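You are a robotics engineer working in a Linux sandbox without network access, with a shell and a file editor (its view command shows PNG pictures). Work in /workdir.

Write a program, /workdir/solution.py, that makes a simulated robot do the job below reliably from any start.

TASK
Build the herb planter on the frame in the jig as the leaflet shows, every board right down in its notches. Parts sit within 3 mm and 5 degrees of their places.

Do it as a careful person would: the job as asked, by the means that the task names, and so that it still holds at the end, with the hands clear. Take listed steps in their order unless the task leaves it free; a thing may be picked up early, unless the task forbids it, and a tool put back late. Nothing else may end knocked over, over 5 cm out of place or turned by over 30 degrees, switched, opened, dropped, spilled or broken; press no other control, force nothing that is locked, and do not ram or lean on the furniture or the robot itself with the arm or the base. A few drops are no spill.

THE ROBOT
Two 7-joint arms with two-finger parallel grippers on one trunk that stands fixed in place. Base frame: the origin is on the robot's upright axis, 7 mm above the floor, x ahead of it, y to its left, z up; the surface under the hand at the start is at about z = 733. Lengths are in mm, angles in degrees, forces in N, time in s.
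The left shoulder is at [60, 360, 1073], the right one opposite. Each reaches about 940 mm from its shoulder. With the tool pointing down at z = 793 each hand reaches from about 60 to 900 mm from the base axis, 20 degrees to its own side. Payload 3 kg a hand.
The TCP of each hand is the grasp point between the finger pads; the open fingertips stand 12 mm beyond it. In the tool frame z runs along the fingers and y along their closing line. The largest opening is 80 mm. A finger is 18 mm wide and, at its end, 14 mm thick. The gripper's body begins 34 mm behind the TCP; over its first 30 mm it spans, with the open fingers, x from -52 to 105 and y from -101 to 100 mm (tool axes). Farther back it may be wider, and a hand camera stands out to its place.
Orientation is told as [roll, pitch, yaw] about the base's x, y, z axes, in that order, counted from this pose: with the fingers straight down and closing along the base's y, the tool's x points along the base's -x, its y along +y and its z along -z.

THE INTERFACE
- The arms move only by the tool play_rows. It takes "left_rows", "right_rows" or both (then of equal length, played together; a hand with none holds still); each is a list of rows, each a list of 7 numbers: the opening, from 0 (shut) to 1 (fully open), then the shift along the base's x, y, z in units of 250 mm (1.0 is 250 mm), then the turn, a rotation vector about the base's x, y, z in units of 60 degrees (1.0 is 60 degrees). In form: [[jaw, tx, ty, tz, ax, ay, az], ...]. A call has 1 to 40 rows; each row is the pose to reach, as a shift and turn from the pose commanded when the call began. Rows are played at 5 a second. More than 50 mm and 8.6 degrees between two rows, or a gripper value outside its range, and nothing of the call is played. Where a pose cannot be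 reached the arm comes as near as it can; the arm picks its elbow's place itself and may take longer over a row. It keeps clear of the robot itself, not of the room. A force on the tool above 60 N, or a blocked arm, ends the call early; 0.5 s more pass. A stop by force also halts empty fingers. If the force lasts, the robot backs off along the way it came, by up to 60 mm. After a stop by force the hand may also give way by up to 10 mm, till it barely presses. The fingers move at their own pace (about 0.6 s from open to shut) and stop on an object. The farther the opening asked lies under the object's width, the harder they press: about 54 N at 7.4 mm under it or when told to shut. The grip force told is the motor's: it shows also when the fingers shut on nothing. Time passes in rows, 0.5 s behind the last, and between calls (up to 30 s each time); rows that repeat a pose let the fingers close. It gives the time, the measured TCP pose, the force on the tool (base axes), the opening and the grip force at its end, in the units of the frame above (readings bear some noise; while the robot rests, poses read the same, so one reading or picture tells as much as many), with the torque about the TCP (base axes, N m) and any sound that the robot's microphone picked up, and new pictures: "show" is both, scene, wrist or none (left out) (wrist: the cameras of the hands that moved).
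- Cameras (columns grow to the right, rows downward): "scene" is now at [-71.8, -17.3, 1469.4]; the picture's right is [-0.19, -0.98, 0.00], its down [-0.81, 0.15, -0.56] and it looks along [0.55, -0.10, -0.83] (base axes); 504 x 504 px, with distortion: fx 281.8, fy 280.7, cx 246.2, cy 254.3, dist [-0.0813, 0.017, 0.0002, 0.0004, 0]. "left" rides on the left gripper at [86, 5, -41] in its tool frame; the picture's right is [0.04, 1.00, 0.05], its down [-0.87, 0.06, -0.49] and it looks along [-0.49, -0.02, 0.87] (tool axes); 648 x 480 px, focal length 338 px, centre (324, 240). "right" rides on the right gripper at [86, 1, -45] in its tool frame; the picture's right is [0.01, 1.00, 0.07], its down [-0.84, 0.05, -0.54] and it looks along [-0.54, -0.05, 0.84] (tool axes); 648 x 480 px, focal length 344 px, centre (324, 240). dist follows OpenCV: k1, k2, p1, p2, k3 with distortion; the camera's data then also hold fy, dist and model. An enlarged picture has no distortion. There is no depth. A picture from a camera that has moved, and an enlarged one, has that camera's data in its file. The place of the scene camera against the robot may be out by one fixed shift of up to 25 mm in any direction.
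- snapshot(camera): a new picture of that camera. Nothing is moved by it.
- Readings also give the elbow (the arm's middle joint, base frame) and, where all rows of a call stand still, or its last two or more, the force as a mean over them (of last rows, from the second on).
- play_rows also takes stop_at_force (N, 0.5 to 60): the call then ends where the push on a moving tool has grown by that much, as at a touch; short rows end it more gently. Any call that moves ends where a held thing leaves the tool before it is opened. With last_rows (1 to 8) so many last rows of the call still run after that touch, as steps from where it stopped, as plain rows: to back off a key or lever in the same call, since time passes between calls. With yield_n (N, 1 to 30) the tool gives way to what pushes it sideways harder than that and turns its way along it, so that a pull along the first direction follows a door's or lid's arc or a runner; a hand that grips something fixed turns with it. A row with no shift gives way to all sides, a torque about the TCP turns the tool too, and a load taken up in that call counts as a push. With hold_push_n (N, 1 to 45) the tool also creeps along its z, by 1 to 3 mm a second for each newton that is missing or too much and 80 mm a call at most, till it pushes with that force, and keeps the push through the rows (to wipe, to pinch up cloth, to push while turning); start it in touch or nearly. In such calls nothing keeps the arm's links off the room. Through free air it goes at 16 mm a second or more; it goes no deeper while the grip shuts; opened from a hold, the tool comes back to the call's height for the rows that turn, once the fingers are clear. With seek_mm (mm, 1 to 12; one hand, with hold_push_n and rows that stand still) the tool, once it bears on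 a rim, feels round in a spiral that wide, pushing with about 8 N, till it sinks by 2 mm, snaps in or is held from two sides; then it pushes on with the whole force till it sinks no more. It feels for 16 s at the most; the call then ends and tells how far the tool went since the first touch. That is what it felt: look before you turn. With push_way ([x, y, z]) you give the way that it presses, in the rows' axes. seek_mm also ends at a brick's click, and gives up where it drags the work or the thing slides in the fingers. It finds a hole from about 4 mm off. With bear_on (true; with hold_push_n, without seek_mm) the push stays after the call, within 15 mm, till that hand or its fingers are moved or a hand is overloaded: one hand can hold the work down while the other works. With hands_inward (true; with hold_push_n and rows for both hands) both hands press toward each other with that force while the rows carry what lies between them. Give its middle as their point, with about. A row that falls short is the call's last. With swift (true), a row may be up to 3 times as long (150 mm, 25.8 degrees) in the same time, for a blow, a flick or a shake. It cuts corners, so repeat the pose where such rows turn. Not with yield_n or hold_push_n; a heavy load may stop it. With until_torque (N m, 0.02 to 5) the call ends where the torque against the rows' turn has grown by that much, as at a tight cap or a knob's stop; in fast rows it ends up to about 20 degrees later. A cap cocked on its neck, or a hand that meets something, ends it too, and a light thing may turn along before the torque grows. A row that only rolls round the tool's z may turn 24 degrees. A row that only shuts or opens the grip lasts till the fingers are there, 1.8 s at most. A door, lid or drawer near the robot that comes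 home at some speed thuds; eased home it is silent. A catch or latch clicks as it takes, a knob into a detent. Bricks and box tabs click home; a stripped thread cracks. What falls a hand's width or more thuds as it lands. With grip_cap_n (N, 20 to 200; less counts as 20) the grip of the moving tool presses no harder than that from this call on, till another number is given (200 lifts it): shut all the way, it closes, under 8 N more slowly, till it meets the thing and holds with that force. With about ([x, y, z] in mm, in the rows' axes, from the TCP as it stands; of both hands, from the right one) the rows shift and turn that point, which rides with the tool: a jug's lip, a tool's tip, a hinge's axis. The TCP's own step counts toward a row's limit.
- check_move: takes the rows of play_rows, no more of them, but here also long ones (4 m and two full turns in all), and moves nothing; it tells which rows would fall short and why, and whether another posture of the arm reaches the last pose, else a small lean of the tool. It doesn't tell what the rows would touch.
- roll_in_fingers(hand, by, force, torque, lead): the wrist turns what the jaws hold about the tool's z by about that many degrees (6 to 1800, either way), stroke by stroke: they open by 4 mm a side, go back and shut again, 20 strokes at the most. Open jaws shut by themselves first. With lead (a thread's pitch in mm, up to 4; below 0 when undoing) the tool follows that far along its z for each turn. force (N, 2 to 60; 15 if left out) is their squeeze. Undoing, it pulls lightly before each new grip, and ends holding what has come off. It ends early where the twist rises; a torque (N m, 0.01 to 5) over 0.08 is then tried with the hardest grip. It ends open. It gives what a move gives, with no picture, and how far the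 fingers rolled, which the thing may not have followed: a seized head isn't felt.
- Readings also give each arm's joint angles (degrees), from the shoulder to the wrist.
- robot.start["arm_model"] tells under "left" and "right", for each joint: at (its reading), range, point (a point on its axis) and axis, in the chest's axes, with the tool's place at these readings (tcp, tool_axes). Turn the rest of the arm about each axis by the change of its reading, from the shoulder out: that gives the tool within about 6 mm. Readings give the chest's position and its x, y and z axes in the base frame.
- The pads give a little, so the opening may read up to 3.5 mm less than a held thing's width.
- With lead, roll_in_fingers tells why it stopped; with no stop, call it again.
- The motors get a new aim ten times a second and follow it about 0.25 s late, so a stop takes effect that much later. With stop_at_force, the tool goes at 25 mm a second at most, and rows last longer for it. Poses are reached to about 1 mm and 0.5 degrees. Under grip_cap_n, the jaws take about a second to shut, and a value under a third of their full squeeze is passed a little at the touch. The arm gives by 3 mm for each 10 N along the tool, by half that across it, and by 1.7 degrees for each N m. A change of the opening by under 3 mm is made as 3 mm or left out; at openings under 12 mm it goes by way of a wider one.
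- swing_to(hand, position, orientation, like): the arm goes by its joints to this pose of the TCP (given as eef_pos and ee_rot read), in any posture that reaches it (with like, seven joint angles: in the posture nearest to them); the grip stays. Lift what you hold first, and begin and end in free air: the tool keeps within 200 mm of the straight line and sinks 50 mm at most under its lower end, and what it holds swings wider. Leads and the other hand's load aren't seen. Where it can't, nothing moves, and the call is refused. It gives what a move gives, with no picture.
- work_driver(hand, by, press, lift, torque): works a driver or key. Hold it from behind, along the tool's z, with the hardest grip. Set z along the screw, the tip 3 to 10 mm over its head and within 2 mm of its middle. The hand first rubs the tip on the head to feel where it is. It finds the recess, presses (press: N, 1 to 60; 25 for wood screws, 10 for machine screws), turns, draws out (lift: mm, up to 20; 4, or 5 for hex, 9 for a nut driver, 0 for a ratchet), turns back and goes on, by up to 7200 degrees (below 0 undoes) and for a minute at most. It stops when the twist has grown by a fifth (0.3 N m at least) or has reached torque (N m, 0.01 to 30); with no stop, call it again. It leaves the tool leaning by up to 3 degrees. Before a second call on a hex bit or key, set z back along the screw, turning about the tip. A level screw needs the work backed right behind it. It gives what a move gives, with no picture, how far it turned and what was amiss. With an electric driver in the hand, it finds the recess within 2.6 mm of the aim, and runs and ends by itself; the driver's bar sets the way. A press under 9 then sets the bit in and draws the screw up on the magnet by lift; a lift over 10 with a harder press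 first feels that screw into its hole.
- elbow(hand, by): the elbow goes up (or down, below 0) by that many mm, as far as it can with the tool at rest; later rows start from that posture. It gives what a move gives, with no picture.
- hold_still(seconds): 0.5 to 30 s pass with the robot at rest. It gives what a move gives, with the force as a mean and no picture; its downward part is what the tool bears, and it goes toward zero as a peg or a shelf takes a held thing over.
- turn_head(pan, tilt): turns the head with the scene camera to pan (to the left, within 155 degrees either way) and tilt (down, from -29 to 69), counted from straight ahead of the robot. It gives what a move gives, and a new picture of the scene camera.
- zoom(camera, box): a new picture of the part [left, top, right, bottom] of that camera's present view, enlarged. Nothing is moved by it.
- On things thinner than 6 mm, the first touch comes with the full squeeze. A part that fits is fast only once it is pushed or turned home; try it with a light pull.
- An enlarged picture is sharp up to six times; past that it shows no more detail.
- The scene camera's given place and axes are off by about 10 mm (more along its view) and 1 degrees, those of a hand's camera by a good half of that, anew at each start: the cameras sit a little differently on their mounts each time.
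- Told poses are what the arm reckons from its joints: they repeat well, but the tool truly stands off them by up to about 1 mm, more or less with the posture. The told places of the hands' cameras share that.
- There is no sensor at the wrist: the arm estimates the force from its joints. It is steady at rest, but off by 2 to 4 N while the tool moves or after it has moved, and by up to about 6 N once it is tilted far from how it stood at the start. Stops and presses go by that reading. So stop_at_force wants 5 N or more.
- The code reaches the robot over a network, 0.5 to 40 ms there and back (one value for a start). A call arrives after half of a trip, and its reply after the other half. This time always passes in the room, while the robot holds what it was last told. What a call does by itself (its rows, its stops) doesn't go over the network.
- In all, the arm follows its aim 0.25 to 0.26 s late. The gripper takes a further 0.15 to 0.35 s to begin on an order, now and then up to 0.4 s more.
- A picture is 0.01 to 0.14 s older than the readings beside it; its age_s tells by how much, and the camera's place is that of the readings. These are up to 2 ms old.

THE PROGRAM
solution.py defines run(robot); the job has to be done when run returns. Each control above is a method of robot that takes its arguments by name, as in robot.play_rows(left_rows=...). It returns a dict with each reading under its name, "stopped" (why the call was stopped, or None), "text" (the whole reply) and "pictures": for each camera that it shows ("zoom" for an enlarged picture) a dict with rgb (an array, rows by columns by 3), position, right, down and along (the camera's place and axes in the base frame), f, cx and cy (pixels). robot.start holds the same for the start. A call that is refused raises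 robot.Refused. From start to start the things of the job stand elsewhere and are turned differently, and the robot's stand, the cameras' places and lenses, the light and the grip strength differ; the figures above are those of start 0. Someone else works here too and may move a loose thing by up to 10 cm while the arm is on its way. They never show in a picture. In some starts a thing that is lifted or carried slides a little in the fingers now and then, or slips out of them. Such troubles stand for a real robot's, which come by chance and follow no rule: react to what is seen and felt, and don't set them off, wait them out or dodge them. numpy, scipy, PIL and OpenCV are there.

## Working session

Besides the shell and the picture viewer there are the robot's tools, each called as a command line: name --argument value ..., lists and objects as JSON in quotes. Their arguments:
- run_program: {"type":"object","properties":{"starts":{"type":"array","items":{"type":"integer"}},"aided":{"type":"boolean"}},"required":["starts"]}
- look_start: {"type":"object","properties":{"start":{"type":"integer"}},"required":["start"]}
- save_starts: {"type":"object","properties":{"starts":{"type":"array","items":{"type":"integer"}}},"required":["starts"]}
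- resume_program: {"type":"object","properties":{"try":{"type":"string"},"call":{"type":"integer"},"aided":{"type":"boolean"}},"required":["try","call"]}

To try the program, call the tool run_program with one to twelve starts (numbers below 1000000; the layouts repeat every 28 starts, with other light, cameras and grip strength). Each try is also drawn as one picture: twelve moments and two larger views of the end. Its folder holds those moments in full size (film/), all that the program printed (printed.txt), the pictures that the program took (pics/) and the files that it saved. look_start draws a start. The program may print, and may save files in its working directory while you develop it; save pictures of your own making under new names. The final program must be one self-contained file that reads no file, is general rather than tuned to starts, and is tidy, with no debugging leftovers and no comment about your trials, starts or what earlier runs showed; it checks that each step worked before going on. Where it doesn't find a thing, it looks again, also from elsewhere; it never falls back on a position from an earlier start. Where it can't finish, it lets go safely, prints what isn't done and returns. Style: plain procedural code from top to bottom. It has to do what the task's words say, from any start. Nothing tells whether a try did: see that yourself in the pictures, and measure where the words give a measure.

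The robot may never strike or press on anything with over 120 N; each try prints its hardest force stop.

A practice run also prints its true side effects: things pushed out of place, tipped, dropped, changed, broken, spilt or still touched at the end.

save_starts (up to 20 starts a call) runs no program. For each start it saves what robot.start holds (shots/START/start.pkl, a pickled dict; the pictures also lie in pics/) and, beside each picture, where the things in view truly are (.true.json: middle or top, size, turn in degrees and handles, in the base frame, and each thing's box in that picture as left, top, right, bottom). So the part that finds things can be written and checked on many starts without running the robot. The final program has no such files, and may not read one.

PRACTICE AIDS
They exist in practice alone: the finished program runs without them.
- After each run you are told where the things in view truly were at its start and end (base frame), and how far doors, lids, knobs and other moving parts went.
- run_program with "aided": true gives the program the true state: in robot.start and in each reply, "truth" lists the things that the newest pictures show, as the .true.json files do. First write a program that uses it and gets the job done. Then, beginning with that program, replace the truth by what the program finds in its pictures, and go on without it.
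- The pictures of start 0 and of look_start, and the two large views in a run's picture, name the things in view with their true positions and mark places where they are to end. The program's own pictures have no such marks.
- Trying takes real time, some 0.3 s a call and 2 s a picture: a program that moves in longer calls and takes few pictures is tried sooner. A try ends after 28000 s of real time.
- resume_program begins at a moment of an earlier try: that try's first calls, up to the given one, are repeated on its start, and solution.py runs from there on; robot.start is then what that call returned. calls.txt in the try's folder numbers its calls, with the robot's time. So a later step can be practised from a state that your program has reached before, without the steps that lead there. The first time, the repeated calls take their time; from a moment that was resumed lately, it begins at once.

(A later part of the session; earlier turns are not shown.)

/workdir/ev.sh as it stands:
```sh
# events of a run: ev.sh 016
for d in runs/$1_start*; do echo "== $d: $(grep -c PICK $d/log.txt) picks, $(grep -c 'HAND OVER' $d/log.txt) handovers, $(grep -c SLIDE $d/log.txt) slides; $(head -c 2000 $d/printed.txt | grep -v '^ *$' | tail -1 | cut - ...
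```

run_program --starts '[40,30,31,32,34,35,36,65,56,68,73,95]' --aided true

```text
start 40: the program ran to its end; ended at 1256 s after 813 calls; force stops 0; side effects: none; picture: runs/023_start40/film.png
truly, at the start (base frame, mm): floor slat middle [793.0, -304.0, 754.0], turned -65.0 degrees; floor slat middle [740.0, -503.0, 754.0], turned -117.0 degrees; floor slat middle [533.0, -619.0, 754.0], turned -132.0 degrees; long notched board middle [697.0, 73.0, 753.0], turned 162.0 degrees; long notched board middle [690.0, 148.0, 765.0], turned -3.0 degrees; short notched board middle [589.0, -247.0, 753.0], turned 174.0 degrees; short notched board middle [669.0, -315.0, 765.0], turned -12.0 degrees; long notched board middle [730.0, 182.0, 765.0], turned -6.0 degrees; long notched board middle [711.0, 236.0, 765.0], turned -10.0 degrees; short notched board middle [728.0, 298.0, 765.0], turned -10.0 degrees; short notched board middle [656.0, -405.0, 765.0], turned -2.0 degrees; long notched board middle [638.0, -344.0, 765.0], turned -13.0 degrees; long notched board middle [776.0, 406.0, 753.0], turned -3.0 degrees; short notched board middle [540.0, -445.0, 753.0], turned 179.0 degrees; short notched board middle [576.0, -495.0, 765.0], turned 7.0 degrees; dowelled strip middle [473.0, -30.0, 763.0], turned 68.0 degrees
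truly, at the end (base frame, mm): floor slat middle [680.0, -37.0, 774.0], turned 173.0 degrees; floor slat middle [674.0, -94.0, 774.0], turned 172.0 degrees; floor slat middle [667.0, -151.0, 774.0], turned 173.0 degrees; long notched board middle [622.0, -86.0, 851.0], turned -97.0 degrees; long notched board middle [621.0, -87.0, 774.0], turned -97.0 degrees; short notched board middle [686.0, -2.0, 870.0], turned 173.0 degrees; short notched board middle [662.0, -184.0, 793.0], turned -7.0 degrees; long notched board middle [726.0, -100.0, 813.0], turned 82.0 degrees; long notched board middle [622.0, -87.0, 813.0], turned -97.0 degrees; short notched board middle [686.0, -3.0, 832.0], turned -7.0 degrees; short notched board middle [686.0, -4.0, 793.0], turned 173.0 degrees; long notched board middle [726.0, -101.0, 774.0], turned 83.0 degrees; long notched board middle [727.0, -100.0, 851.0], turned 83.0 degrees; short notched board middle [663.0, -183.0, 870.0], turned 173.0 degrees; short notched board middle [662.0, -184.0, 832.0], turned -7.0 degrees; dowelled strip middle [726.0, -99.0, 887.0], turned 83.0 degrees

start 30: the program ran to its end; ended at 902 s after 618 calls; force stops 0; side effects: none; picture: runs/023_start30/film.png
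truly, at the start (base frame, mm): floor slat middle [804.0, -421.0, 744.0], turned -118.0 degrees; floor slat middle [909.0, -483.0, 744.0], turned 115.0 degrees; floor slat middle [807.0, -558.0, 744.0], turned 50.0 degrees; long notched board middle [709.0, -43.0, 756.0], turned -1.0 degrees; long notched board middle [729.0, 11.0, 756.0], turned -8.0 degrees; short notched board middle [674.0, -423.0, 756.0], turned 3.0 degrees; short notched board middle [643.0, -474.0, 756.0], turned 16.0 degrees; long notched board middle [470.0, -349.0, 756.0], turned 40.0 degrees; long notched board middle [691.0, 101.0, 756.0], turned 14.0 degrees; short notched board middle [661.0, -514.0, 756.0], turned 5.0 degrees; short notched board middle [651.0, -549.0, 756.0], turned 3.0 degrees; long notched board middle [559.0, -605.0, 756.0], turned 3.0 degrees; long notched board middle [699.0, 263.0, 743.0], turned -173.0 degrees; short notched board middle [742.0, 182.0, 756.0], turned 5.0 degrees; short notched board middle [755.0, -694.0, 743.0], turned 57.0 degrees; dowelled strip middle [486.0, 26.0, 753.0], turned -79.0 degrees
truly, at the end (base frame, mm): floor slat middle [690.0, -282.0, 765.0], turned -3.0 degrees; long notched board middle [746.0, -227.0, 803.0], turned -93.0 degrees; long notched board middle [746.0, -227.0, 765.0], turned -93.0 degrees; short notched board middle [689.0, -316.0, 784.0], turned -3.0 degrees; short notched board middle [698.0, -133.0, 784.0], turned -3.0 degrees; long notched board middle [640.0, -222.0, 765.0], turned 87.0 degrees; long notched board middle [640.0, -222.0, 803.0], turned -93.0 degrees; short notched board middle [689.0, -316.0, 822.0], turned -3.0 degrees; short notched board middle [698.0, -133.0, 822.0], turned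 -3.0 degrees; long notched board middle [746.0, -227.0, 842.0], turned 87.0 degrees; long notched board middle [641.0, -222.0, 842.0], turned -93.0 degrees; short notched board middle [689.0, -316.0, 861.0], turned 177.0 degrees; short notched board middle [699.0, -133.0, 861.0], turned -3.0 degrees; dowelled strip middle [640.0, -222.0, 878.0], turned -93.0 degrees; dowelled strip middle [746.0, -227.0, 878.0], turned -93.0 degrees; dark cap rail middle [746.0, -226.0, 888.0], turned -93.0 degrees

start 31: the program ran to its end; ended at 936 s after 609 calls; force stops 0; side effects: none; picture: runs/023_start31/film.png
truly, at the start (base frame, mm): floor slat middle [903.0, -361.0, 742.0], turned 89.0 degrees; floor slat middle [845.0, -493.0, 742.0], turned 58.0 degrees; floor slat middle [665.0, -648.0, 742.0], turned -112.0 degrees; long notched board middle [649.0, -496.0, 753.0], turned -174.0 degrees; long notched board middle [768.0, 123.0, 753.0], turned -9.0 degrees; short notched board middle [608.0, -317.0, 753.0], turned 7.0 degrees; short notched board middle [631.0, -270.0, 753.0], turned -3.0 degrees; long notched board middle [524.0, -152.0, 753.0], turned 93.0 degrees; long notched board middle [665.0, 210.0, 753.0], turned -2.0 degrees; short notched board middle [548.0, -370.0, 753.0], turned 13.0 degrees; short notched board middle [774.0, -372.0, 753.0], turned 21.0 degrees; long notched board middle [614.0, 45.0, 753.0], turned -170.0 degrees; long notched board middle [584.0, 305.0, 741.0], turned 6.0 degrees; short notched board middle [557.0, -451.0, 753.0], turned 8.0 degrees; short notched board middle [654.0, 84.0, 753.0], turned -172.0 degrees; dowelled strip middle [670.0, 264.0, 751.0], turned -176.0 degrees
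truly, at the end (base frame, mm): floor slat middle [678.0, -169.0, 762.0], turned 0.0 degrees; floor slat middle [677.0, -54.0, 762.0], turned 0.0 degrees; floor slat middle [677.0, -112.0, 762.0], turned 180.0 degrees; long notched board middle [731.0, -111.0, 839.0], turned -90.0 degrees; long notched board middle [731.0, -112.0, 800.0], turned -90.0 degrees; short notched board middle [678.0, -21.0, 781.0], turned 0.0 degrees; short notched board middle [678.0, -204.0, 781.0], turned 0.0 degrees; long notched board middle [731.0, -112.0, 762.0], turned 90.0 degrees; long notched board middle [625.0, -113.0, 800.0], turned -90.0 degrees; short notched board middle [678.0, -203.0, 858.0], turned 0.0 degrees; short notched board middle [679.0, -204.0, 819.0], turned 0.0 degrees; long notched board middle [625.0, -112.0, 762.0], turned -90.0 degrees; long notched board middle [625.0, -112.0, 839.0], turned 90.0 degrees; short notched board middle [678.0, -20.0, 858.0], turned 0.0 degrees; short notched board middle [678.0, -21.0, 819.0], turned 0.0 degrees; dowelled strip middle [625.0, -111.0, 875.0], turned 90.0 degrees

start 32: the program ran to its end; ended at 1829 s after 1198 calls; force stops 0; side effects: none; picture: runs/023_start32/film.png
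truly, at the start (base frame, mm): floor slat middle [858.0, -385.0, 755.0], turned 36.0 degrees; floor slat middle [777.0, -501.0, 755.0], turned -111.0 degrees; floor slat middle [860.0, -667.0, 755.0], turned -45.0 degrees; long notched board middle [761.0, 0.0, 766.0], turned -13.0 degrees; long notched board middle [599.0, -435.0, 766.0], turned -17.0 degrees; short notched board middle [486.0, -219.0, 766.0], turned 123.0 degrees; short notched board middle [645.0, -401.0, 766.0], turned -7.0 degrees; long notched board middle [785.0, 81.0, 766.0], turned -13.0 degrees; long notched board middle [757.0, 137.0, 754.0], turned 162.0 degrees; short notched board middle [769.0, 42.0, 766.0], turned -16.0 degrees; short notched board middle [612.0, -486.0, 766.0], turned -11.0 degrees; long notched board middle [825.0, 178.0, 754.0], turned 167.0 degrees; long notched board middle [911.0, 309.0, 754.0], turned 111.0 degrees; short notched board middle [628.0, -548.0, 754.0], turned -11.0 degrees; short notched board middle [692.0, -712.0, 754.0], turned 1.0 degrees; dowelled strip middle [551.0, -25.0, 764.0], turned -177.0 degrees
truly, at the end (base frame, mm): floor slat middle [706.0, -242.0, 775.0], turned 170.0 degrees; long notched board middle [770.0, -195.0, 775.0], turned -100.0 degrees; long notched board middle [666.0, -176.0, 814.0], turned -101.0 degrees; short notched board middle [701.0, -276.0, 833.0], turned 169.0 degrees; short notched board middle [701.0, -276.0, 794.0], turned -11.0 degrees; long notched board middle [666.0, -176.0, 852.0], turned -101.0 degrees; long notched board middle [665.0, -176.0, 775.0], turned -100.0 degrees; short notched board middle [734.0, -96.0, 794.0], turned -11.0 degrees; short notched board middle [734.0, -95.0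, 833.0], turned 169.0 degrees; long notched board middle [770.0, -196.0, 814.0], turned -100.0 degrees; long notched board middle [770.0, -195.0, 852.0], turned -100.0 degrees; short notched board middle [702.0, -276.0, 872.0], turned 170.0 degrees; short notched board middle [735.0, -96.0, 872.0], turned -10.0 degrees; dowelled strip middle [771.0, -195.0, 888.0], turned -101.0 degrees; dowelled strip middle [666.0, -176.0, 888.0], turned -100.0 degrees; dark cap rail middle [772.0, -195.0, 898.0], turned -101.0 degrees

start 34: the program ran to its end; ended at 1237 s after 834 calls; force stops 0; side effects: none; picture: runs/023_start34/film.png
truly, at the start (base frame, mm): floor slat middle [828.0, -292.0, 741.0], turned -20.0 degrees; floor slat middle [666.0, -568.0, 741.0], turned -115.0 degrees; floor slat middle [757.0, -419.0, 741.0], turned 10.0 degrees; long notched board middle [637.0, -495.0, 752.0], turned 7.0 degrees; long notched board middle [705.0, 115.0, 752.0], turned -5.0 degrees; short notched board middle [589.0, -290.0, 752.0], turned -13.0 degrees; short notched board middle [372.0, -159.0, 752.0], turned 128.0 degrees; long notched board middle [590.0, -334.0, 752.0], turned -5.0 degrees; long notched board middle [665.0, 236.0, 752.0], turned -16.0 degrees; short notched board middle [603.0, -378.0, 740.0], turned -3.0 degrees; short notched board middle [586.0, -445.0, 752.0], turned -7.0 degrees; long notched board middle [721.0, 78.0, 752.0], turned 175.0 degrees; long notched board middle [631.0, 410.0, 740.0], turned 163.0 degrees; short notched board middle [729.0, 298.0, 752.0], turned 161.0 degrees; short notched board middle [480.0, -599.0, 740.0], turned -86.0 degrees; dowelled strip middle [475.0, -42.0, 750.0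], turned -90.0 degrees
truly, at the end (base frame, mm): long notched board middle [700.0, -110.0, 842.0], turned 85.0 degrees; long notched board middle [700.0, -110.0, 802.0], turned -95.0 degrees; short notched board middle [637.0, -201.0, 782.0], turned -5.0 degrees; short notched board middle [653.0, -10.0, 782.0], turned 175.0 degrees; long notched board middle [700.0, -110.0, 762.0], turned 85.0 degrees; long notched board middle [589.0, -101.0, 802.0], turned -95.0 degrees; short notched board middle [652.0, -10.0, 822.0], turned 175.0 degrees; short notched board middle [636.0, -202.0, 822.0], turned -5.0 degrees; long notched board middle [589.0, -101.0, 762.0], turned 85.0 degrees; long notched board middle [589.0, -102.0, 842.0], turned -95.0 degrees; short notched board middle [636.0, -202.0, 863.0], turned -4.0 degrees; short notched board middle [652.0, -10.0, 863.0], turned -5.0 degrees; dowelled strip middle [699.0, -110.0, 880.0], turned -95.0 degrees; dowelled strip middle [589.0, -101.0, 880.0], turned -95.0 degrees; dark cap rail middle [590.0, -101.0, 891.0], turned -95.0 degrees; dark cap rail middle [700.0, -109.0, 891.0], turned 85.0 degrees

start 35: the program ran to its end; ended at 987 s after 653 calls; force stops 0; side effects: none; picture: runs/023_start35/film.png
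truly, at the start (base frame, mm): floor slat middle [778.0, -545.0, 757.0], turned 145.0 degrees; floor slat middle [856.0, -696.0, 757.0], turned 3.0 degrees; floor slat middle [680.0, -678.0, 757.0], turned -6.0 degrees; long notched board middle [773.0, -196.0, 769.0], turned -15.0 degrees; long notched board middle [770.0, 35.0, 769.0], turned 159.0 degrees; short notched board middle [617.0, -489.0, 769.0], turned -10.0 degrees; short notched board middle [525.0, -510.0, 769.0], turned -24.0 degrees; long notched board middle [814.0, -76.0, 756.0], turned 164.0 degrees; long notched board middle [502.0, -316.0, 769.0], turned 65.0 degrees; short notched board middle [500.0, -538.0, 769.0], turned -25.0 degrees; short notched board middle [730.0, -126.0, 769.0], turned 166.0 degrees; long notched board middle [551.0, -602.0, 769.0], turned -7.0 degrees; long notched board middle [827.0, 124.0, 756.0], turned 159.0 degrees; short notched board middle [526.0, -676.0, 756.0], turned -14.0 degrees; short notched board middle [706.0, -791.0, 756.0], turned 134.0 degrees; dowelled strip middle [501.0, -41.0, 766.0], turned -71.0 degrees
truly, at the end (base frame, mm): long notched board middle [728.0, -339.0, 779.0], turned 75.0 degrees; long notched board middle [621.0, -310.0, 819.0], turned 75.0 degrees; short notched board middle [651.0, -417.0, 799.0], turned -15.0 degrees; short notched board middle [650.0, -417.0, 839.0], turned -15.0 degrees; long notched board middle [729.0, -338.0, 860.0], turned 75.0 degrees; long notched board middle [621.0, -311.0, 779.0], turned 75.0 degrees; short notched board middle [699.0, -231.0, 839.0], turned -15.0 degrees; short notched board middle [699.0, -231.0, 799.0], turned 165.0 degrees; long notched board middle [729.0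, -338.0, 819.0], turned 75.0 degrees; long notched board middle [621.0, -309.0, 860.0], turned -105.0 degrees; short notched board middle [650.0, -417.0, 880.0], turned 165.0 degrees; short notched board middle [699.0, -231.0, 880.0], turned 165.0 degrees; dowelled strip middle [729.0, -337.0, 897.0], turned -105.0 degrees; dowelled strip middle [620.0, -309.0, 897.0], turned -105.0 degrees; dark cap rail middle [729.0, -337.0, 908.0], turned 75.0 degrees; dark cap rail middle [621.0, -308.0, 908.0], turned 75.0 degrees

start 36: the program ran to its end; ended at 962 s after 647 calls; force stops 0; side effects: none; picture: runs/023_start36/film.png
truly, at the start (base frame, mm): floor slat middle [725.0, -349.0, 746.0], turned 2.0 degrees; floor slat middle [774.0, -433.0, 746.0], turned 14.0 degrees; floor slat middle [627.0, -672.0, 746.0], turned -162.0 degrees; long notched board middle [455.0, 68.0, 757.0], turned 105.0 degrees; long notched board middle [550.0, -359.0, 757.0], turned -2.0 degrees; short notched board middle [589.0, -277.0, 757.0], turned -18.0 degrees; short notched board middle [627.0, 27.0, 757.0], turned -19.0 degrees; long notched board middle [578.0, -504.0, 757.0], turned -174.0 degrees; long notched board middle [381.0, -185.0, 757.0], turned 103.0 degrees; short notched board middle [600.0, -407.0, 757.0], turned -12.0 degrees; short notched board middle [500.0, -443.0, 745.0], turned -8.0 degrees; long notched board middle [703.0, 236.0, 757.0], turned 2.0 degrees; long notched board middle [675.0, 297.0, 745.0], turned -6.0 degrees; short notched board middle [656.0, 143.0, 757.0], turned 180.0 degrees; short notched board middle [507.0, -585.0, 745.0], turned -162.0 degrees; dowelled strip middle [681.0, 185.0, 754.0],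 turned 4.0 degrees
truly, at the end (base frame, mm): floor slat middle [658.0, -77.0, 766.0], turned -6.0 degrees; floor slat middle [652.0, -134.0, 766.0], turned -6.0 degrees; floor slat middle [646.0, -191.0, 766.0], turned 174.0 degrees; long notched board middle [704.0, -141.0, 843.0], turned 84.0 degrees; long notched board middle [705.0, -140.0, 766.0], turned 84.0 degrees; short notched board middle [642.0, -225.0, 785.0], turned -6.0 degrees; short notched board middle [662.0, -43.0, 785.0], turned -6.0 degrees; long notched board middle [705.0, -140.0, 804.0], turned -96.0 degrees; long notched board middle [599.0, -129.0, 766.0], turned 84.0 degrees; short notched board middle [642.0, -226.0, 824.0], turned -6.0 degrees; short notched board middle [642.0, -225.0, 862.0], turned -6.0 degrees; long notched board middle [599.0, -129.0, 804.0], turned -96.0 degrees; long notched board middle [599.0, -129.0, 843.0], turned 84.0 degrees; short notched board middle [662.0, -44.0, 824.0], turned -6.0 degrees; short notched board middle [662.0, -44.0, 862.0], turned 174.0 degrees; dowelled strip middle [599.0, -129.0, 879.0], turned -97.0 degrees

start 65: the program ran to its end; ended at 948 s after 653 calls; force stops 0; side effects: none; picture: runs/023_start65/film.png
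truly, at the start (base frame, mm): floor slat middle [877.0, -383.0, 743.0], turned 176.0 degrees; floor slat middle [831.0, -474.0, 743.0], turned -14.0 degrees; floor slat middle [779.0, -628.0, 743.0], turned 45.0 degrees; long notched board middle [627.0, -575.0, 754.0], turned 20.0 degrees; long notched board middle [676.0, 17.0, 754.0], turned -5.0 degrees; short notched board middle [706.0, -366.0, 754.0], turned 2.0 degrees; short notched board middle [569.0, -407.0, 754.0], turned -1.0 degrees; long notched board middle [649.0, 113.0, 754.0], turned 22.0 degrees; long notched board middle [497.0, -2.0, 754.0], turned -89.0 degrees; short notched board middle [661.0, -457.0, 754.0], turned -5.0 degrees; short notched board middle [600.0, -516.0, 742.0], turned -177.0 degrees; long notched board middle [619.0, 210.0, 754.0], turned 16.0 degrees; long notched board middle [642.0, 310.0, 742.0], turned -168.0 degrees; short notched board middle [666.0, -21.0, 754.0], turned 2.0 degrees; short notched board middle [484.0, -669.0, 742.0], turned 172.0 degrees; dowelled strip middle [375.0, -265.0, 752.0], turned -79.0 degrees
truly, at the end (base frame, mm): floor slat middle [663.0, -253.0, 763.0], turned 3.0 degrees; long notched board middle [607.0, -198.0, 802.0], turned 93.0 degrees; long notched board middle [714.0, -192.0, 763.0], turned 93.0 degrees; short notched board middle [665.0, -288.0, 782.0], turned 3.0 degrees; short notched board middle [665.0, -287.0, 821.0], turned 3.0 degrees; long notched board middle [714.0, -193.0, 802.0], turned 93.0 degrees; long notched board middle [606.0, -197.0, 763.0], turned -87.0 degrees; short notched board middle [656.0, -103.0, 821.0], turned 3.0 degrees; short notched board middle [665.0, -287.0, 860.0], turned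 3.0 degrees; long notched board middle [714.0, -192.0, 841.0], turned -87.0 degrees; long notched board middle [607.0, -198.0, 841.0], turned -87.0 degrees; short notched board middle [655.0, -103.0, 782.0], turned 3.0 degrees; short notched board middle [656.0, -102.0, 860.0], turned -177.0 degrees; dowelled strip middle [714.0, -191.0, 877.0], turned -87.0 degrees; dowelled strip middle [607.0, -198.0, 877.0], turned -87.0 degrees; dark cap rail middle [607.0, -198.0, 887.0], turned -87.0 degrees

start 56: the program ran to its end; ended at 990 s after 645 calls; force stops 0; side effects: none; picture: runs/023_start56/film.png
truly, at the start (base frame, mm): floor slat middle [844.0, -562.0, 741.0], turned -6.0 degrees; floor slat middle [803.0, -471.0, 741.0], turned -100.0 degrees; floor slat middle [589.0, -722.0, 741.0], turned -35.0 degrees; long notched board middle [516.0, -618.0, 754.0], turned 177.0 degrees; long notched board middle [658.0, 30.0, 754.0], turned -12.0 degrees; short notched board middle [639.0, -377.0, 740.0], turned -8.0 degrees; short notched board middle [600.0, -431.0, 754.0], turned -13.0 degrees; long notched board middle [668.0, 70.0, 754.0], turned -7.0 degrees; long notched board middle [622.0, 119.0, 754.0], turned -6.0 degrees; short notched board middle [442.0, -440.0, 740.0], turned 75.0 degrees; short notched board middle [565.0, -496.0, 754.0], turned -3.0 degrees; long notched board middle [660.0, -15.0, 754.0], turned -5.0 degrees; long notched board middle [603.0, 267.0, 754.0], turned -167.0 degrees; short notched board middle [633.0, -576.0, 754.0], turned -10.0 degrees; short notched board middle [346.0, -146.0, 754.0], turned 74.0 degrees; dowelled strip middle [717.0, 173.0, 751.0], turned 163.0 degrees
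truly, at the end (base frame, mm): floor slat middle [646.0, -207.0, 763.0], turned 174.0 degrees; floor slat middle [652.0, -145.0, 763.0], turned 174.0 degrees; floor slat middle [639.0, -271.0, 763.0], turned -6.0 degrees; long notched board middle [704.0, -214.0, 848.0], turned -96.0 degrees; long notched board middle [588.0, -201.0, 764.0], turned -96.0 degrees; short notched board middle [656.0, -108.0, 869.0], turned -6.0 degrees; short notched board middle [636.0, -308.0, 869.0], turned -6.0 degrees; long notched board middle [703.0, -214.0, 806.0], turned -96.0 degrees; long notched board middle [588.0, -202.0, 806.0], turned -96.0 degrees; short notched board middle [656.0, -108.0, 827.0], turned -6.0 degrees; short notched board middle [636.0, -307.0, 785.0], turned -6.0 degrees; long notched board middle [703.0, -213.0, 764.0], turned 84.0 degrees; long notched board middle [588.0, -202.0, 848.0], turned 84.0 degrees; short notched board middle [636.0, -308.0, 827.0], turned -6.0 degrees; short notched board middle [656.0, -108.0, 785.0], turned -6.0 degrees; dowelled strip middle [588.0, -202.0, 888.0], turned 84.0 degrees

start 68: the program ran to its end; ended at 1112 s after 720 calls; force stops 0; side effects: none; picture: runs/023_start68/film.png
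truly, at the start (base frame, mm): floor slat middle [793.0, -304.0, 754.0], turned -65.0 degrees; floor slat middle [740.0, -503.0, 754.0], turned -117.0 degrees; floor slat middle [533.0, -619.0, 754.0], turned -132.0 degrees; long notched board middle [697.0, 73.0, 753.0], turned 162.0 degrees; long notched board middle [690.0, 148.0, 765.0], turned -3.0 degrees; short notched board middle [589.0, -247.0, 753.0], turned 174.0 degrees; short notched board middle [669.0, -315.0, 765.0], turned -12.0 degrees; long notched board middle [730.0, 182.0, 765.0], turned -6.0 degrees; long notched board middle [711.0, 236.0, 765.0], turned -10.0 degrees; short notched board middle [728.0, 298.0, 765.0], turned -10.0 degrees; short notched board middle [656.0, -405.0, 765.0], turned -2.0 degrees; long notched board middle [638.0, -344.0, 765.0], turned -13.0 degrees; long notched board middle [776.0, 406.0, 753.0], turned -3.0 degrees; short notched board middle [540.0, -445.0, 753.0], turned 179.0 degrees; short notched board middle [576.0, -495.0, 765.0], turned 7.0 degrees; dowelled strip middle [473.0, -30.0, 763.0], turned 68.0 degrees
truly, at the end (base frame, mm): floor slat middle [674.0, -94.0, 774.0], turned 172.0 degrees; floor slat middle [667.0, -150.0, 774.0], turned 173.0 degrees; long notched board middle [726.0, -100.0, 851.0], turned 82.0 degrees; long notched board middle [622.0, -87.0, 774.0], turned -97.0 degrees; short notched board middle [686.0, -3.0, 793.0], turned 173.0 degrees; short notched board middle [662.0, -184.0, 793.0], turned -7.0 degrees; long notched board middle [726.0, -100.0, 813.0], turned 83.0 degrees; long notched board middle [622.0, -87.0, 813.0], turned -97.0 degrees; short notched board middle [686.0, -3.0, 832.0], turned -7.0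 degrees; short notched board middle [663.0, -184.0, 832.0], turned -7.0 degrees; long notched board middle [726.0, -101.0, 774.0], turned 83.0 degrees; long notched board middle [622.0, -87.0, 851.0], turned 83.0 degrees; short notched board middle [686.0, -3.0, 870.0], turned 173.0 degrees; short notched board middle [662.0, -184.0, 870.0], turned -7.0 degrees; dowelled strip middle [726.0, -100.0, 887.0], turned 82.0 degrees; dowelled strip middle [621.0, -87.0, 887.0], turned -97.0 degrees

start 73: the program ran to its end; ended at 1270 s after 839 calls; force stops 0; side effects: none; picture: runs/023_start73/film.png
truly, at the start (base frame, mm): floor slat middle [842.0, -361.0, 741.0], turned -143.0 degrees; floor slat middle [940.0, -424.0, 741.0], turned -172.0 degrees; floor slat middle [834.0, -449.0, 741.0], turned 157.0 degrees; long notched board middle [708.0, 7.0, 740.0], turned 177.0 degrees; long notched board middle [419.0, 11.0, 752.0], turned -74.0 degrees; short notched board middle [680.0, -301.0, 752.0], turned 0.0 degrees; short notched board middle [627.0, 188.0, 752.0], turned -13.0 degrees; long notched board middle [400.0, -245.0, 752.0], turned -121.0 degrees; long notched board middle [599.0, -344.0, 752.0], turned -23.0 degrees; short notched board middle [561.0, -414.0, 752.0], turned -12.0 degrees; short notched board middle [609.0, -479.0, 752.0], turned -3.0 degrees; long notched board middle [766.0, 258.0, 740.0], turned -8.0 degrees; long notched board middle [777.0, 360.0, 740.0], turned 19.0 degrees; short notched board middle [493.0, -540.0, 740.0], turned 149.0 degrees; short notched board middle [722.0, -661.0, 740.0], turned 124.0 degrees; dowelled strip middle [715.0, 81.0, 750.0], turned 174.0 degrees
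truly, at the end (base frame, mm): floor slat middle [690.0, -88.0, 761.0], turned 175.0 degrees; floor slat middle [685.0, -144.0, 761.0], turned -5.0 degrees; floor slat middle [680.0, -202.0, 761.0], turned 175.0 degrees; long notched board middle [634.0, -140.0, 798.0], turned -95.0 degrees; long notched board middle [634.0, -140.0, 761.0], turned -95.0 degrees; short notched board middle [678.0, -233.0, 779.0], turned -5.0 degrees; short notched board middle [692.0, -55.0, 817.0], turned 175.0 degrees; long notched board middle [737.0, -148.0, 798.0], turned -95.0 degrees; long notched board middle [737.0, -148.0, 761.0], turned 85.0 degrees; short notched board middle [693.0, -55.0, 779.0], turned -5.0 degrees; short notched board middle [678.0, -233.0, 817.0], turned -5.0 degrees; long notched board middle [737.0, -148.0, 835.0], turned 85.0 degrees; long notched board middle [634.0, -139.0, 835.0], turned 85.0 degrees; short notched board middle [678.0, -232.0, 854.0], turned -5.0 degrees; short notched board middle [693.0, -55.0, 854.0], turned -5.0 degrees; dowelled strip middle [737.0, -147.0, 871.0], turned 85.0 degrees

start 95: the program ran to its end; ended at 971 s after 651 calls; force stops 0; side effects: none; picture: runs/023_start95/film.png
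truly, at the start (base frame, mm): floor slat middle [813.0, -452.0, 749.0], turned -8.0 degrees; floor slat middle [758.0, -515.0, 749.0], turned -9.0 degrees; floor slat middle [701.0, -683.0, 749.0], turned 112.0 degrees; long notched board middle [743.0, -78.0, 761.0], turned -10.0 degrees; long notched board middle [558.0, -61.0, 761.0], turned -106.0 degrees; short notched board middle [599.0, -390.0, 761.0], turned -22.0 degrees; short notched board middle [590.0, -426.0, 761.0], turned -26.0 degrees; long notched board middle [798.0, 44.0, 761.0], turned -6.0 degrees; long notched board middle [746.0, 95.0, 761.0], turned 3.0 degrees; short notched board middle [602.0, -498.0, 761.0], turned -2.0 degrees; short notched board middle [592.0, -546.0, 761.0], turned 12.0 degrees; long notched board middle [753.0, 176.0, 761.0], turned -16.0 degrees; long notched board middle [897.0, 269.0, 748.0], turned 160.0 degrees; short notched board middle [400.0, -528.0, 748.0], turned 164.0 degrees; short notched board middle [525.0, -753.0, 748.0], turned 23.0 degrees; dowelled strip middle [754.0, 8.0, 758.0], turned 168.0 degrees
truly, at the end (base frame, mm): floor slat middle [698.0, -222.0, 769.0], turned -13.0 degrees; floor slat middle [684.0, -278.0, 769.0], turned 167.0 degrees; long notched board middle [748.0, -233.0, 770.0], turned 77.0 degrees; long notched board middle [646.0, -210.0, 770.0], turned -103.0 degrees; short notched board middle [677.0, -310.0, 789.0], turned -13.0 degrees; short notched board middle [718.0, -133.0, 789.0], turned -13.0 degrees; long notched board middle [748.0, -233.0, 808.0], turned -103.0 degrees; long notched board middle [646.0, -210.0, 808.0], turned -103.0 degrees; short notched board middle [676.0, -310.0, 827.0], turned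 -13.0 degrees; short notched board middle [717.0, -133.0, 827.0], turned -13.0 degrees; long notched board middle [646.0, -210.0, 846.0], turned 77.0 degrees; long notched board middle [748.0, -233.0, 846.0], turned -103.0 degrees; short notched board middle [677.0, -310.0, 865.0], turned -13.0 degrees; short notched board middle [717.0, -133.0, 865.0], turned -13.0 degrees; dowelled strip middle [748.0, -233.0, 882.0], turned 77.0 degrees; dowelled strip middle [646.0, -210.0, 882.0], turned -103.0 degrees
```

```bash
cd /workdir && bash ev.sh 023 120 | grep -v "WOUND\|hand was stopped: out of reach\|END\| 0$"
```

```text
== runs/023_start30: 25 picks, 3 handovers, 2 slides; The planter is built.
 146 230.2 TEST DROP long [ 725.03 -100.97 831.23]
 196 290.2 loose [0, 6, 6, 2, 2] [0.72 0.75 0.76] 0.81 3
 363 536.6 TEST DROP short [ 650.71 -549.96 832.01]
 410 595.7 loose [0, 2, 3, 2, 2] [0.79 0.8 0.8 ] 0.81 10
== runs/023_start31: 24 picks, 3 handovers, 2 slides; The planter is built.
 59 113.4 DETOUR [1.4, 56.5, 9.6, 76.9, -71.2, 31.8, -86.0] [ 857.31 -252.18 821.33] [array([553.42, 24.54, 0.52]), arra
 215 354.1 TEST DROP short [666.67 28.49 854.17]
 265 415.7 FALLEN short [681.15 29.27 763.95] [ 0.3 -0.95 0. ] 0.86 353.61
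 265 415.7 loose [0, 4, 5, 2, 2] [0.84 0.85 0.85] 0.87 6
 272 452.5 TEST DROP short [601.2 33.72 899.8 ]
 273 454.0 SOUND ['heard: thud']
 323 514.7 loose [0, 4, 5, 2, 2] [0.84 0.84 0.85] 0.87 6
== runs/023_start32: 43 picks, 5 handovers, 1 slides; The planter is built.
 90 163.6 TEST DROP slat [ 757.4 -325.81 828.54]
 144 229.8 FALLEN slat [ 775.84 -247.48 773.07] [ 0.17 -0.1 -0.98] 0.83 139.36
 221 364.8 TEST DROP long [ 769.42 -194.71 846.12]
 271 424.7 FALLEN long [ 769.43 -194.71 775.55] [-0. 0.01 -1. ] 0.84 278.36
 271 424.7 loose [0, 6, 6, 2, 2] [0.77 0.79 0.83] 0.85 3
 336 542.8 SETBACK the part does not go down
 395 616.4 loose [0, 5, 6, 2, 2] [0.8 0.83 0.83] 0.85 4
 456 711.3 SETBACK the part does not go down
 512 781.3 loose [0, 5, 6, 2, 2] [0.81 0.83 0.83] 0.85 4
 548 833.6 SETBACK the part does not go down
 603 902.1 FALLEN slat [ 717.09 -185.34 775.29] [ 0. -0.03 1. ] 0.76 116.05
 603 902.1 FALLEN slat [ 707.41 -241.81 775.51] [ 0.01 -0. 1. ] 0.73 131.04
 603 902.1 FALLEN long [ 770.26 -194.29 775.59] [-0. 0.01 1. ] 0.81 265.59
 603 902.1 FALLEN slat [ 693.7 -121.4 775.34] [ 0. 0.02 -1. ] 0.81 147.16
 663 1024.9 STOP stopped in row 4 (right hand): the held thing left the tool
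 663 1024.9 SETBACK the right hand was stopped: stopped in row 4 (right hand): the held thing left the tool
 713 1083.8 FALLEN slat [ 727.3 -127.09 775.19] [-0. -0.01 -1. ] 0.83 132.87
== runs/023_start34: 30 picks, 4 handovers, 1 slides; The planter is built.
 285 435.2 TEST DROP short [517.15 -1.94 946.04]
 335 495.1 FALLEN short [535.72 -0.37 798.87] [-0.62 -0.09 -0.78] 0.79 370.47
 335 495.1 loose [0, 2, 3, 2, 2] [0.79 0.81 0.82] 0.86 10
 374 576.8 TEST DROP long [ 664.23 -338.73 901.11]
 375 578.9 SOUND ['heard: thud']
 424 637.8 FALLEN long [ 684.91 -288.09 744.35] [ 0. -0.97 -0.24] 0.88 335.88
 424 637.8 loose [0, 2, 2, 2, 2] [0.82 0.84 0.84] 0.86 11
 622 958.1 SETBACK there is no room for the hand
 666 1014.0 loose [0, 0, 0, 0, 1] [0.83] 0.86 18
 666 1014.0 SETBACK there is no room for the hand
 714 1071.6 loose [0, 0, 0, 0, 1] [0.85] 0.86 18
 714 1071.6 SETBACK there is no room for the hand
 757 1124.5 loose [0, 0, 0, 0, 1] [0.85] 0.86 18
 757 1124.5 SETBACK there is no room for the hand
 800 1177.8 loose [0, 0, 0, 0, 1] [0.84] 0.86 18
== runs/023_start35: 28 picks, 4 handovers, 1 slides; The planter is built.
 158 253.1 TEST DROP long [ 728.31 -337.29 819.39]
 206 312.2 FALLEN long [ 727.37 -337.94 785.06] [ 0. 0.47 -0.88] 0.87 375.02
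 206 312.2 loose [0, 6, 6, 2, 2] [0.84 0.85 0.85] 0.88 3
== runs/023_start36: 25 picks, 4 handovers, 1 slides; The planter is built.
 156 247.1 TEST DROP long [ 598.96 -128.62 805.35]
 207 307.2 FALLEN long [ 598.73 -129.27 765.47] [ 0. -0. -1.] 0.77 248.89
 207 307.2 loose [0, 5, 6, 2, 2] [0.77 0.8 0.8 ] 0.84 4
 442 680.3 TEST DROP short [ 500. -442.42 864.67]
 498 747.1 loose [0, 0, 2, 2, 2] [0.8 0.81 0.83] 0.84 13
== runs/023_start40: 27 picks, 6 handovers, 1 slides; The planter is built.
 58 82.9 FALLEN long [777.41 406.55 753.9 ] [-0. 1. -0.] 0.77 263.12
 66 131.8 SETBACK things are not where they were
 124 218.9 SETBACK the part could not be gripped
 125 220.7 SWING right [3.8, 63.3, 0.2, 27.5, -1.4, 83.5, -80.9]
 267 432.0 TEST DROP long [ 491.3 -182.81 929.3 ]
 319 492.2 FALLEN long [ 482.43 -232.14 770.21] [-0.04 -1. -0.02] 0.84 410.97
 319 492.2 loose [0, 6, 6, 2, 2] [0.72 0.75 0.8 ] 0.87 3
 411 658.3 TEST DROP short [505.75 -36.85 955.36]
 412 659.6 SOUND ['heard: thud']
 460 716.5 FALLEN short [510.74 59.07 764.8 ] [-0.15 -0.99 -0. ] 0.83 250.42
 460 716.5 loose [0, 4, 5, 2, 2] [0.7 0.8 0.82] 0.87 6
== runs/023_start56: 27 picks, 2 handovers, 1 slides; The planter is built.
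 192 301.7 TEST DROP short [ 634.17 -308.08 849.94]
 241 361.1 FALLEN short [ 635.06 -306.69 784.68] [-0. 0.01 -1. ] 0.8 231.02
 241 361.1 loose [0, 4, 6, 2, 2] [0.8 0.84 0.84] 0.87 5
 262 418.0 TEST DROP short [ 634.76 -306.18 817.43]
 312 477.6 FALLEN short [ 635.22 -307.1 784.54] [-0. -0. -1.] 0.78 276.25
 312 477.6 loose [0, 4, 6, 2, 2] [0.78 0.84 0.84] 0.87 5
== runs/023_start65: 25 picks, 5 handovers, 2 slides; The planter is built.
 259 381.1 TEST DROP short [ 660.78 -411.88 895.65]
 260 382.4 SOUND ['heard: thud']
 310 440.0 loose [0, 2, 3, 2, 2] [0.69 0.73 0.75] 0.79 10
 381 557.4 TEST DROP long [642.06 310.71 864.08]
 382 558.8 SOUND ['heard: thud']
 434 618.8 loose [0, 1, 2, 2, 2] [0.68 0.74 0.78] 0.79 12
== runs/023_start68: 27 picks, 5 handovers, 1 slides; The planter is built.
 83 153.5 SETBACK things are not where they were
 141 243.0 TEST DROP slat [ 692.82 -117.39 827.53]
 195 307.6 FALLEN slat [ 751.26 -136.5 766.55] [ 0.14 0.09 -0.99] 0.76 108.19
 267 437.6 TEST DROP long [490.01 -0.01 971.91]
 268 439.0 SOUND ['heard: thud, thud']
 318 499.0 loose [0, 6, 6, 2, 2] [0.71 0.74 0.76] 0.81 3
== runs/023_start73: 30 picks, 7 handovers, 1 slides; The planter is built.
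 96 164.9 TEST DROP slat [ 716.52 -356.26 812.6 ]
 148 227.5 FALLEN slat [ 713.05 -271.39 760.67] [-0. -1. 0.] 0.83 176.95
 148 227.5 loose [2, 6, 6, 2, 2] [0.79 0.79 0.8 ] 0.86 1
 188 316.6 DETOUR [-51.6, 12.4, 15.4, 152.0, 11.6, 34.1, -161.8] [ 343.64 -519.9 820.53] [array([254.02, 10.69, 1.69]), 
 472 735.6 TEST DROP long [489.76 0.11 958.83]
 526 799.3 FALLEN long [494.36 -28.03 744.15] [ 0.04 -1. -0.02] 0.79 342.78
 526 799.3 loose [0, 1, 2, 2, 2] [0.79 0.85 0.86] 0.86 12
 717 1105.9 SETBACK the part does not go down
 781 1183.5 loose [0, 0, 0, 1, 2] [0.86 0.88 0.88] 0.86 16
== runs/023_start95: 26 picks, 5 handovers, 1 slides; The planter is built.
 297 435.2 TEST DROP long [ 714.25 -209.86 908.32]
 345 492.9 FALLEN long [ 749.12 -233.13 849.43] [-0. 0.86 0.51] 0.86 356.2
 345 492.9 FALLEN cap [ 826.71 -292.41 750.22] [-0. 0. 1.] 0.86 142.71
 345 492.9 loose [0, 2, 2, 2, 2] [0.86 0.86 0.86] 0.86 11
 377 575.2 TEST DROP long [896.21 268.42 825.2 ]
 426 635.2 loose [0, 2, 2, 2, 2] [0.83 0.84 0.85] 0.86 11
```

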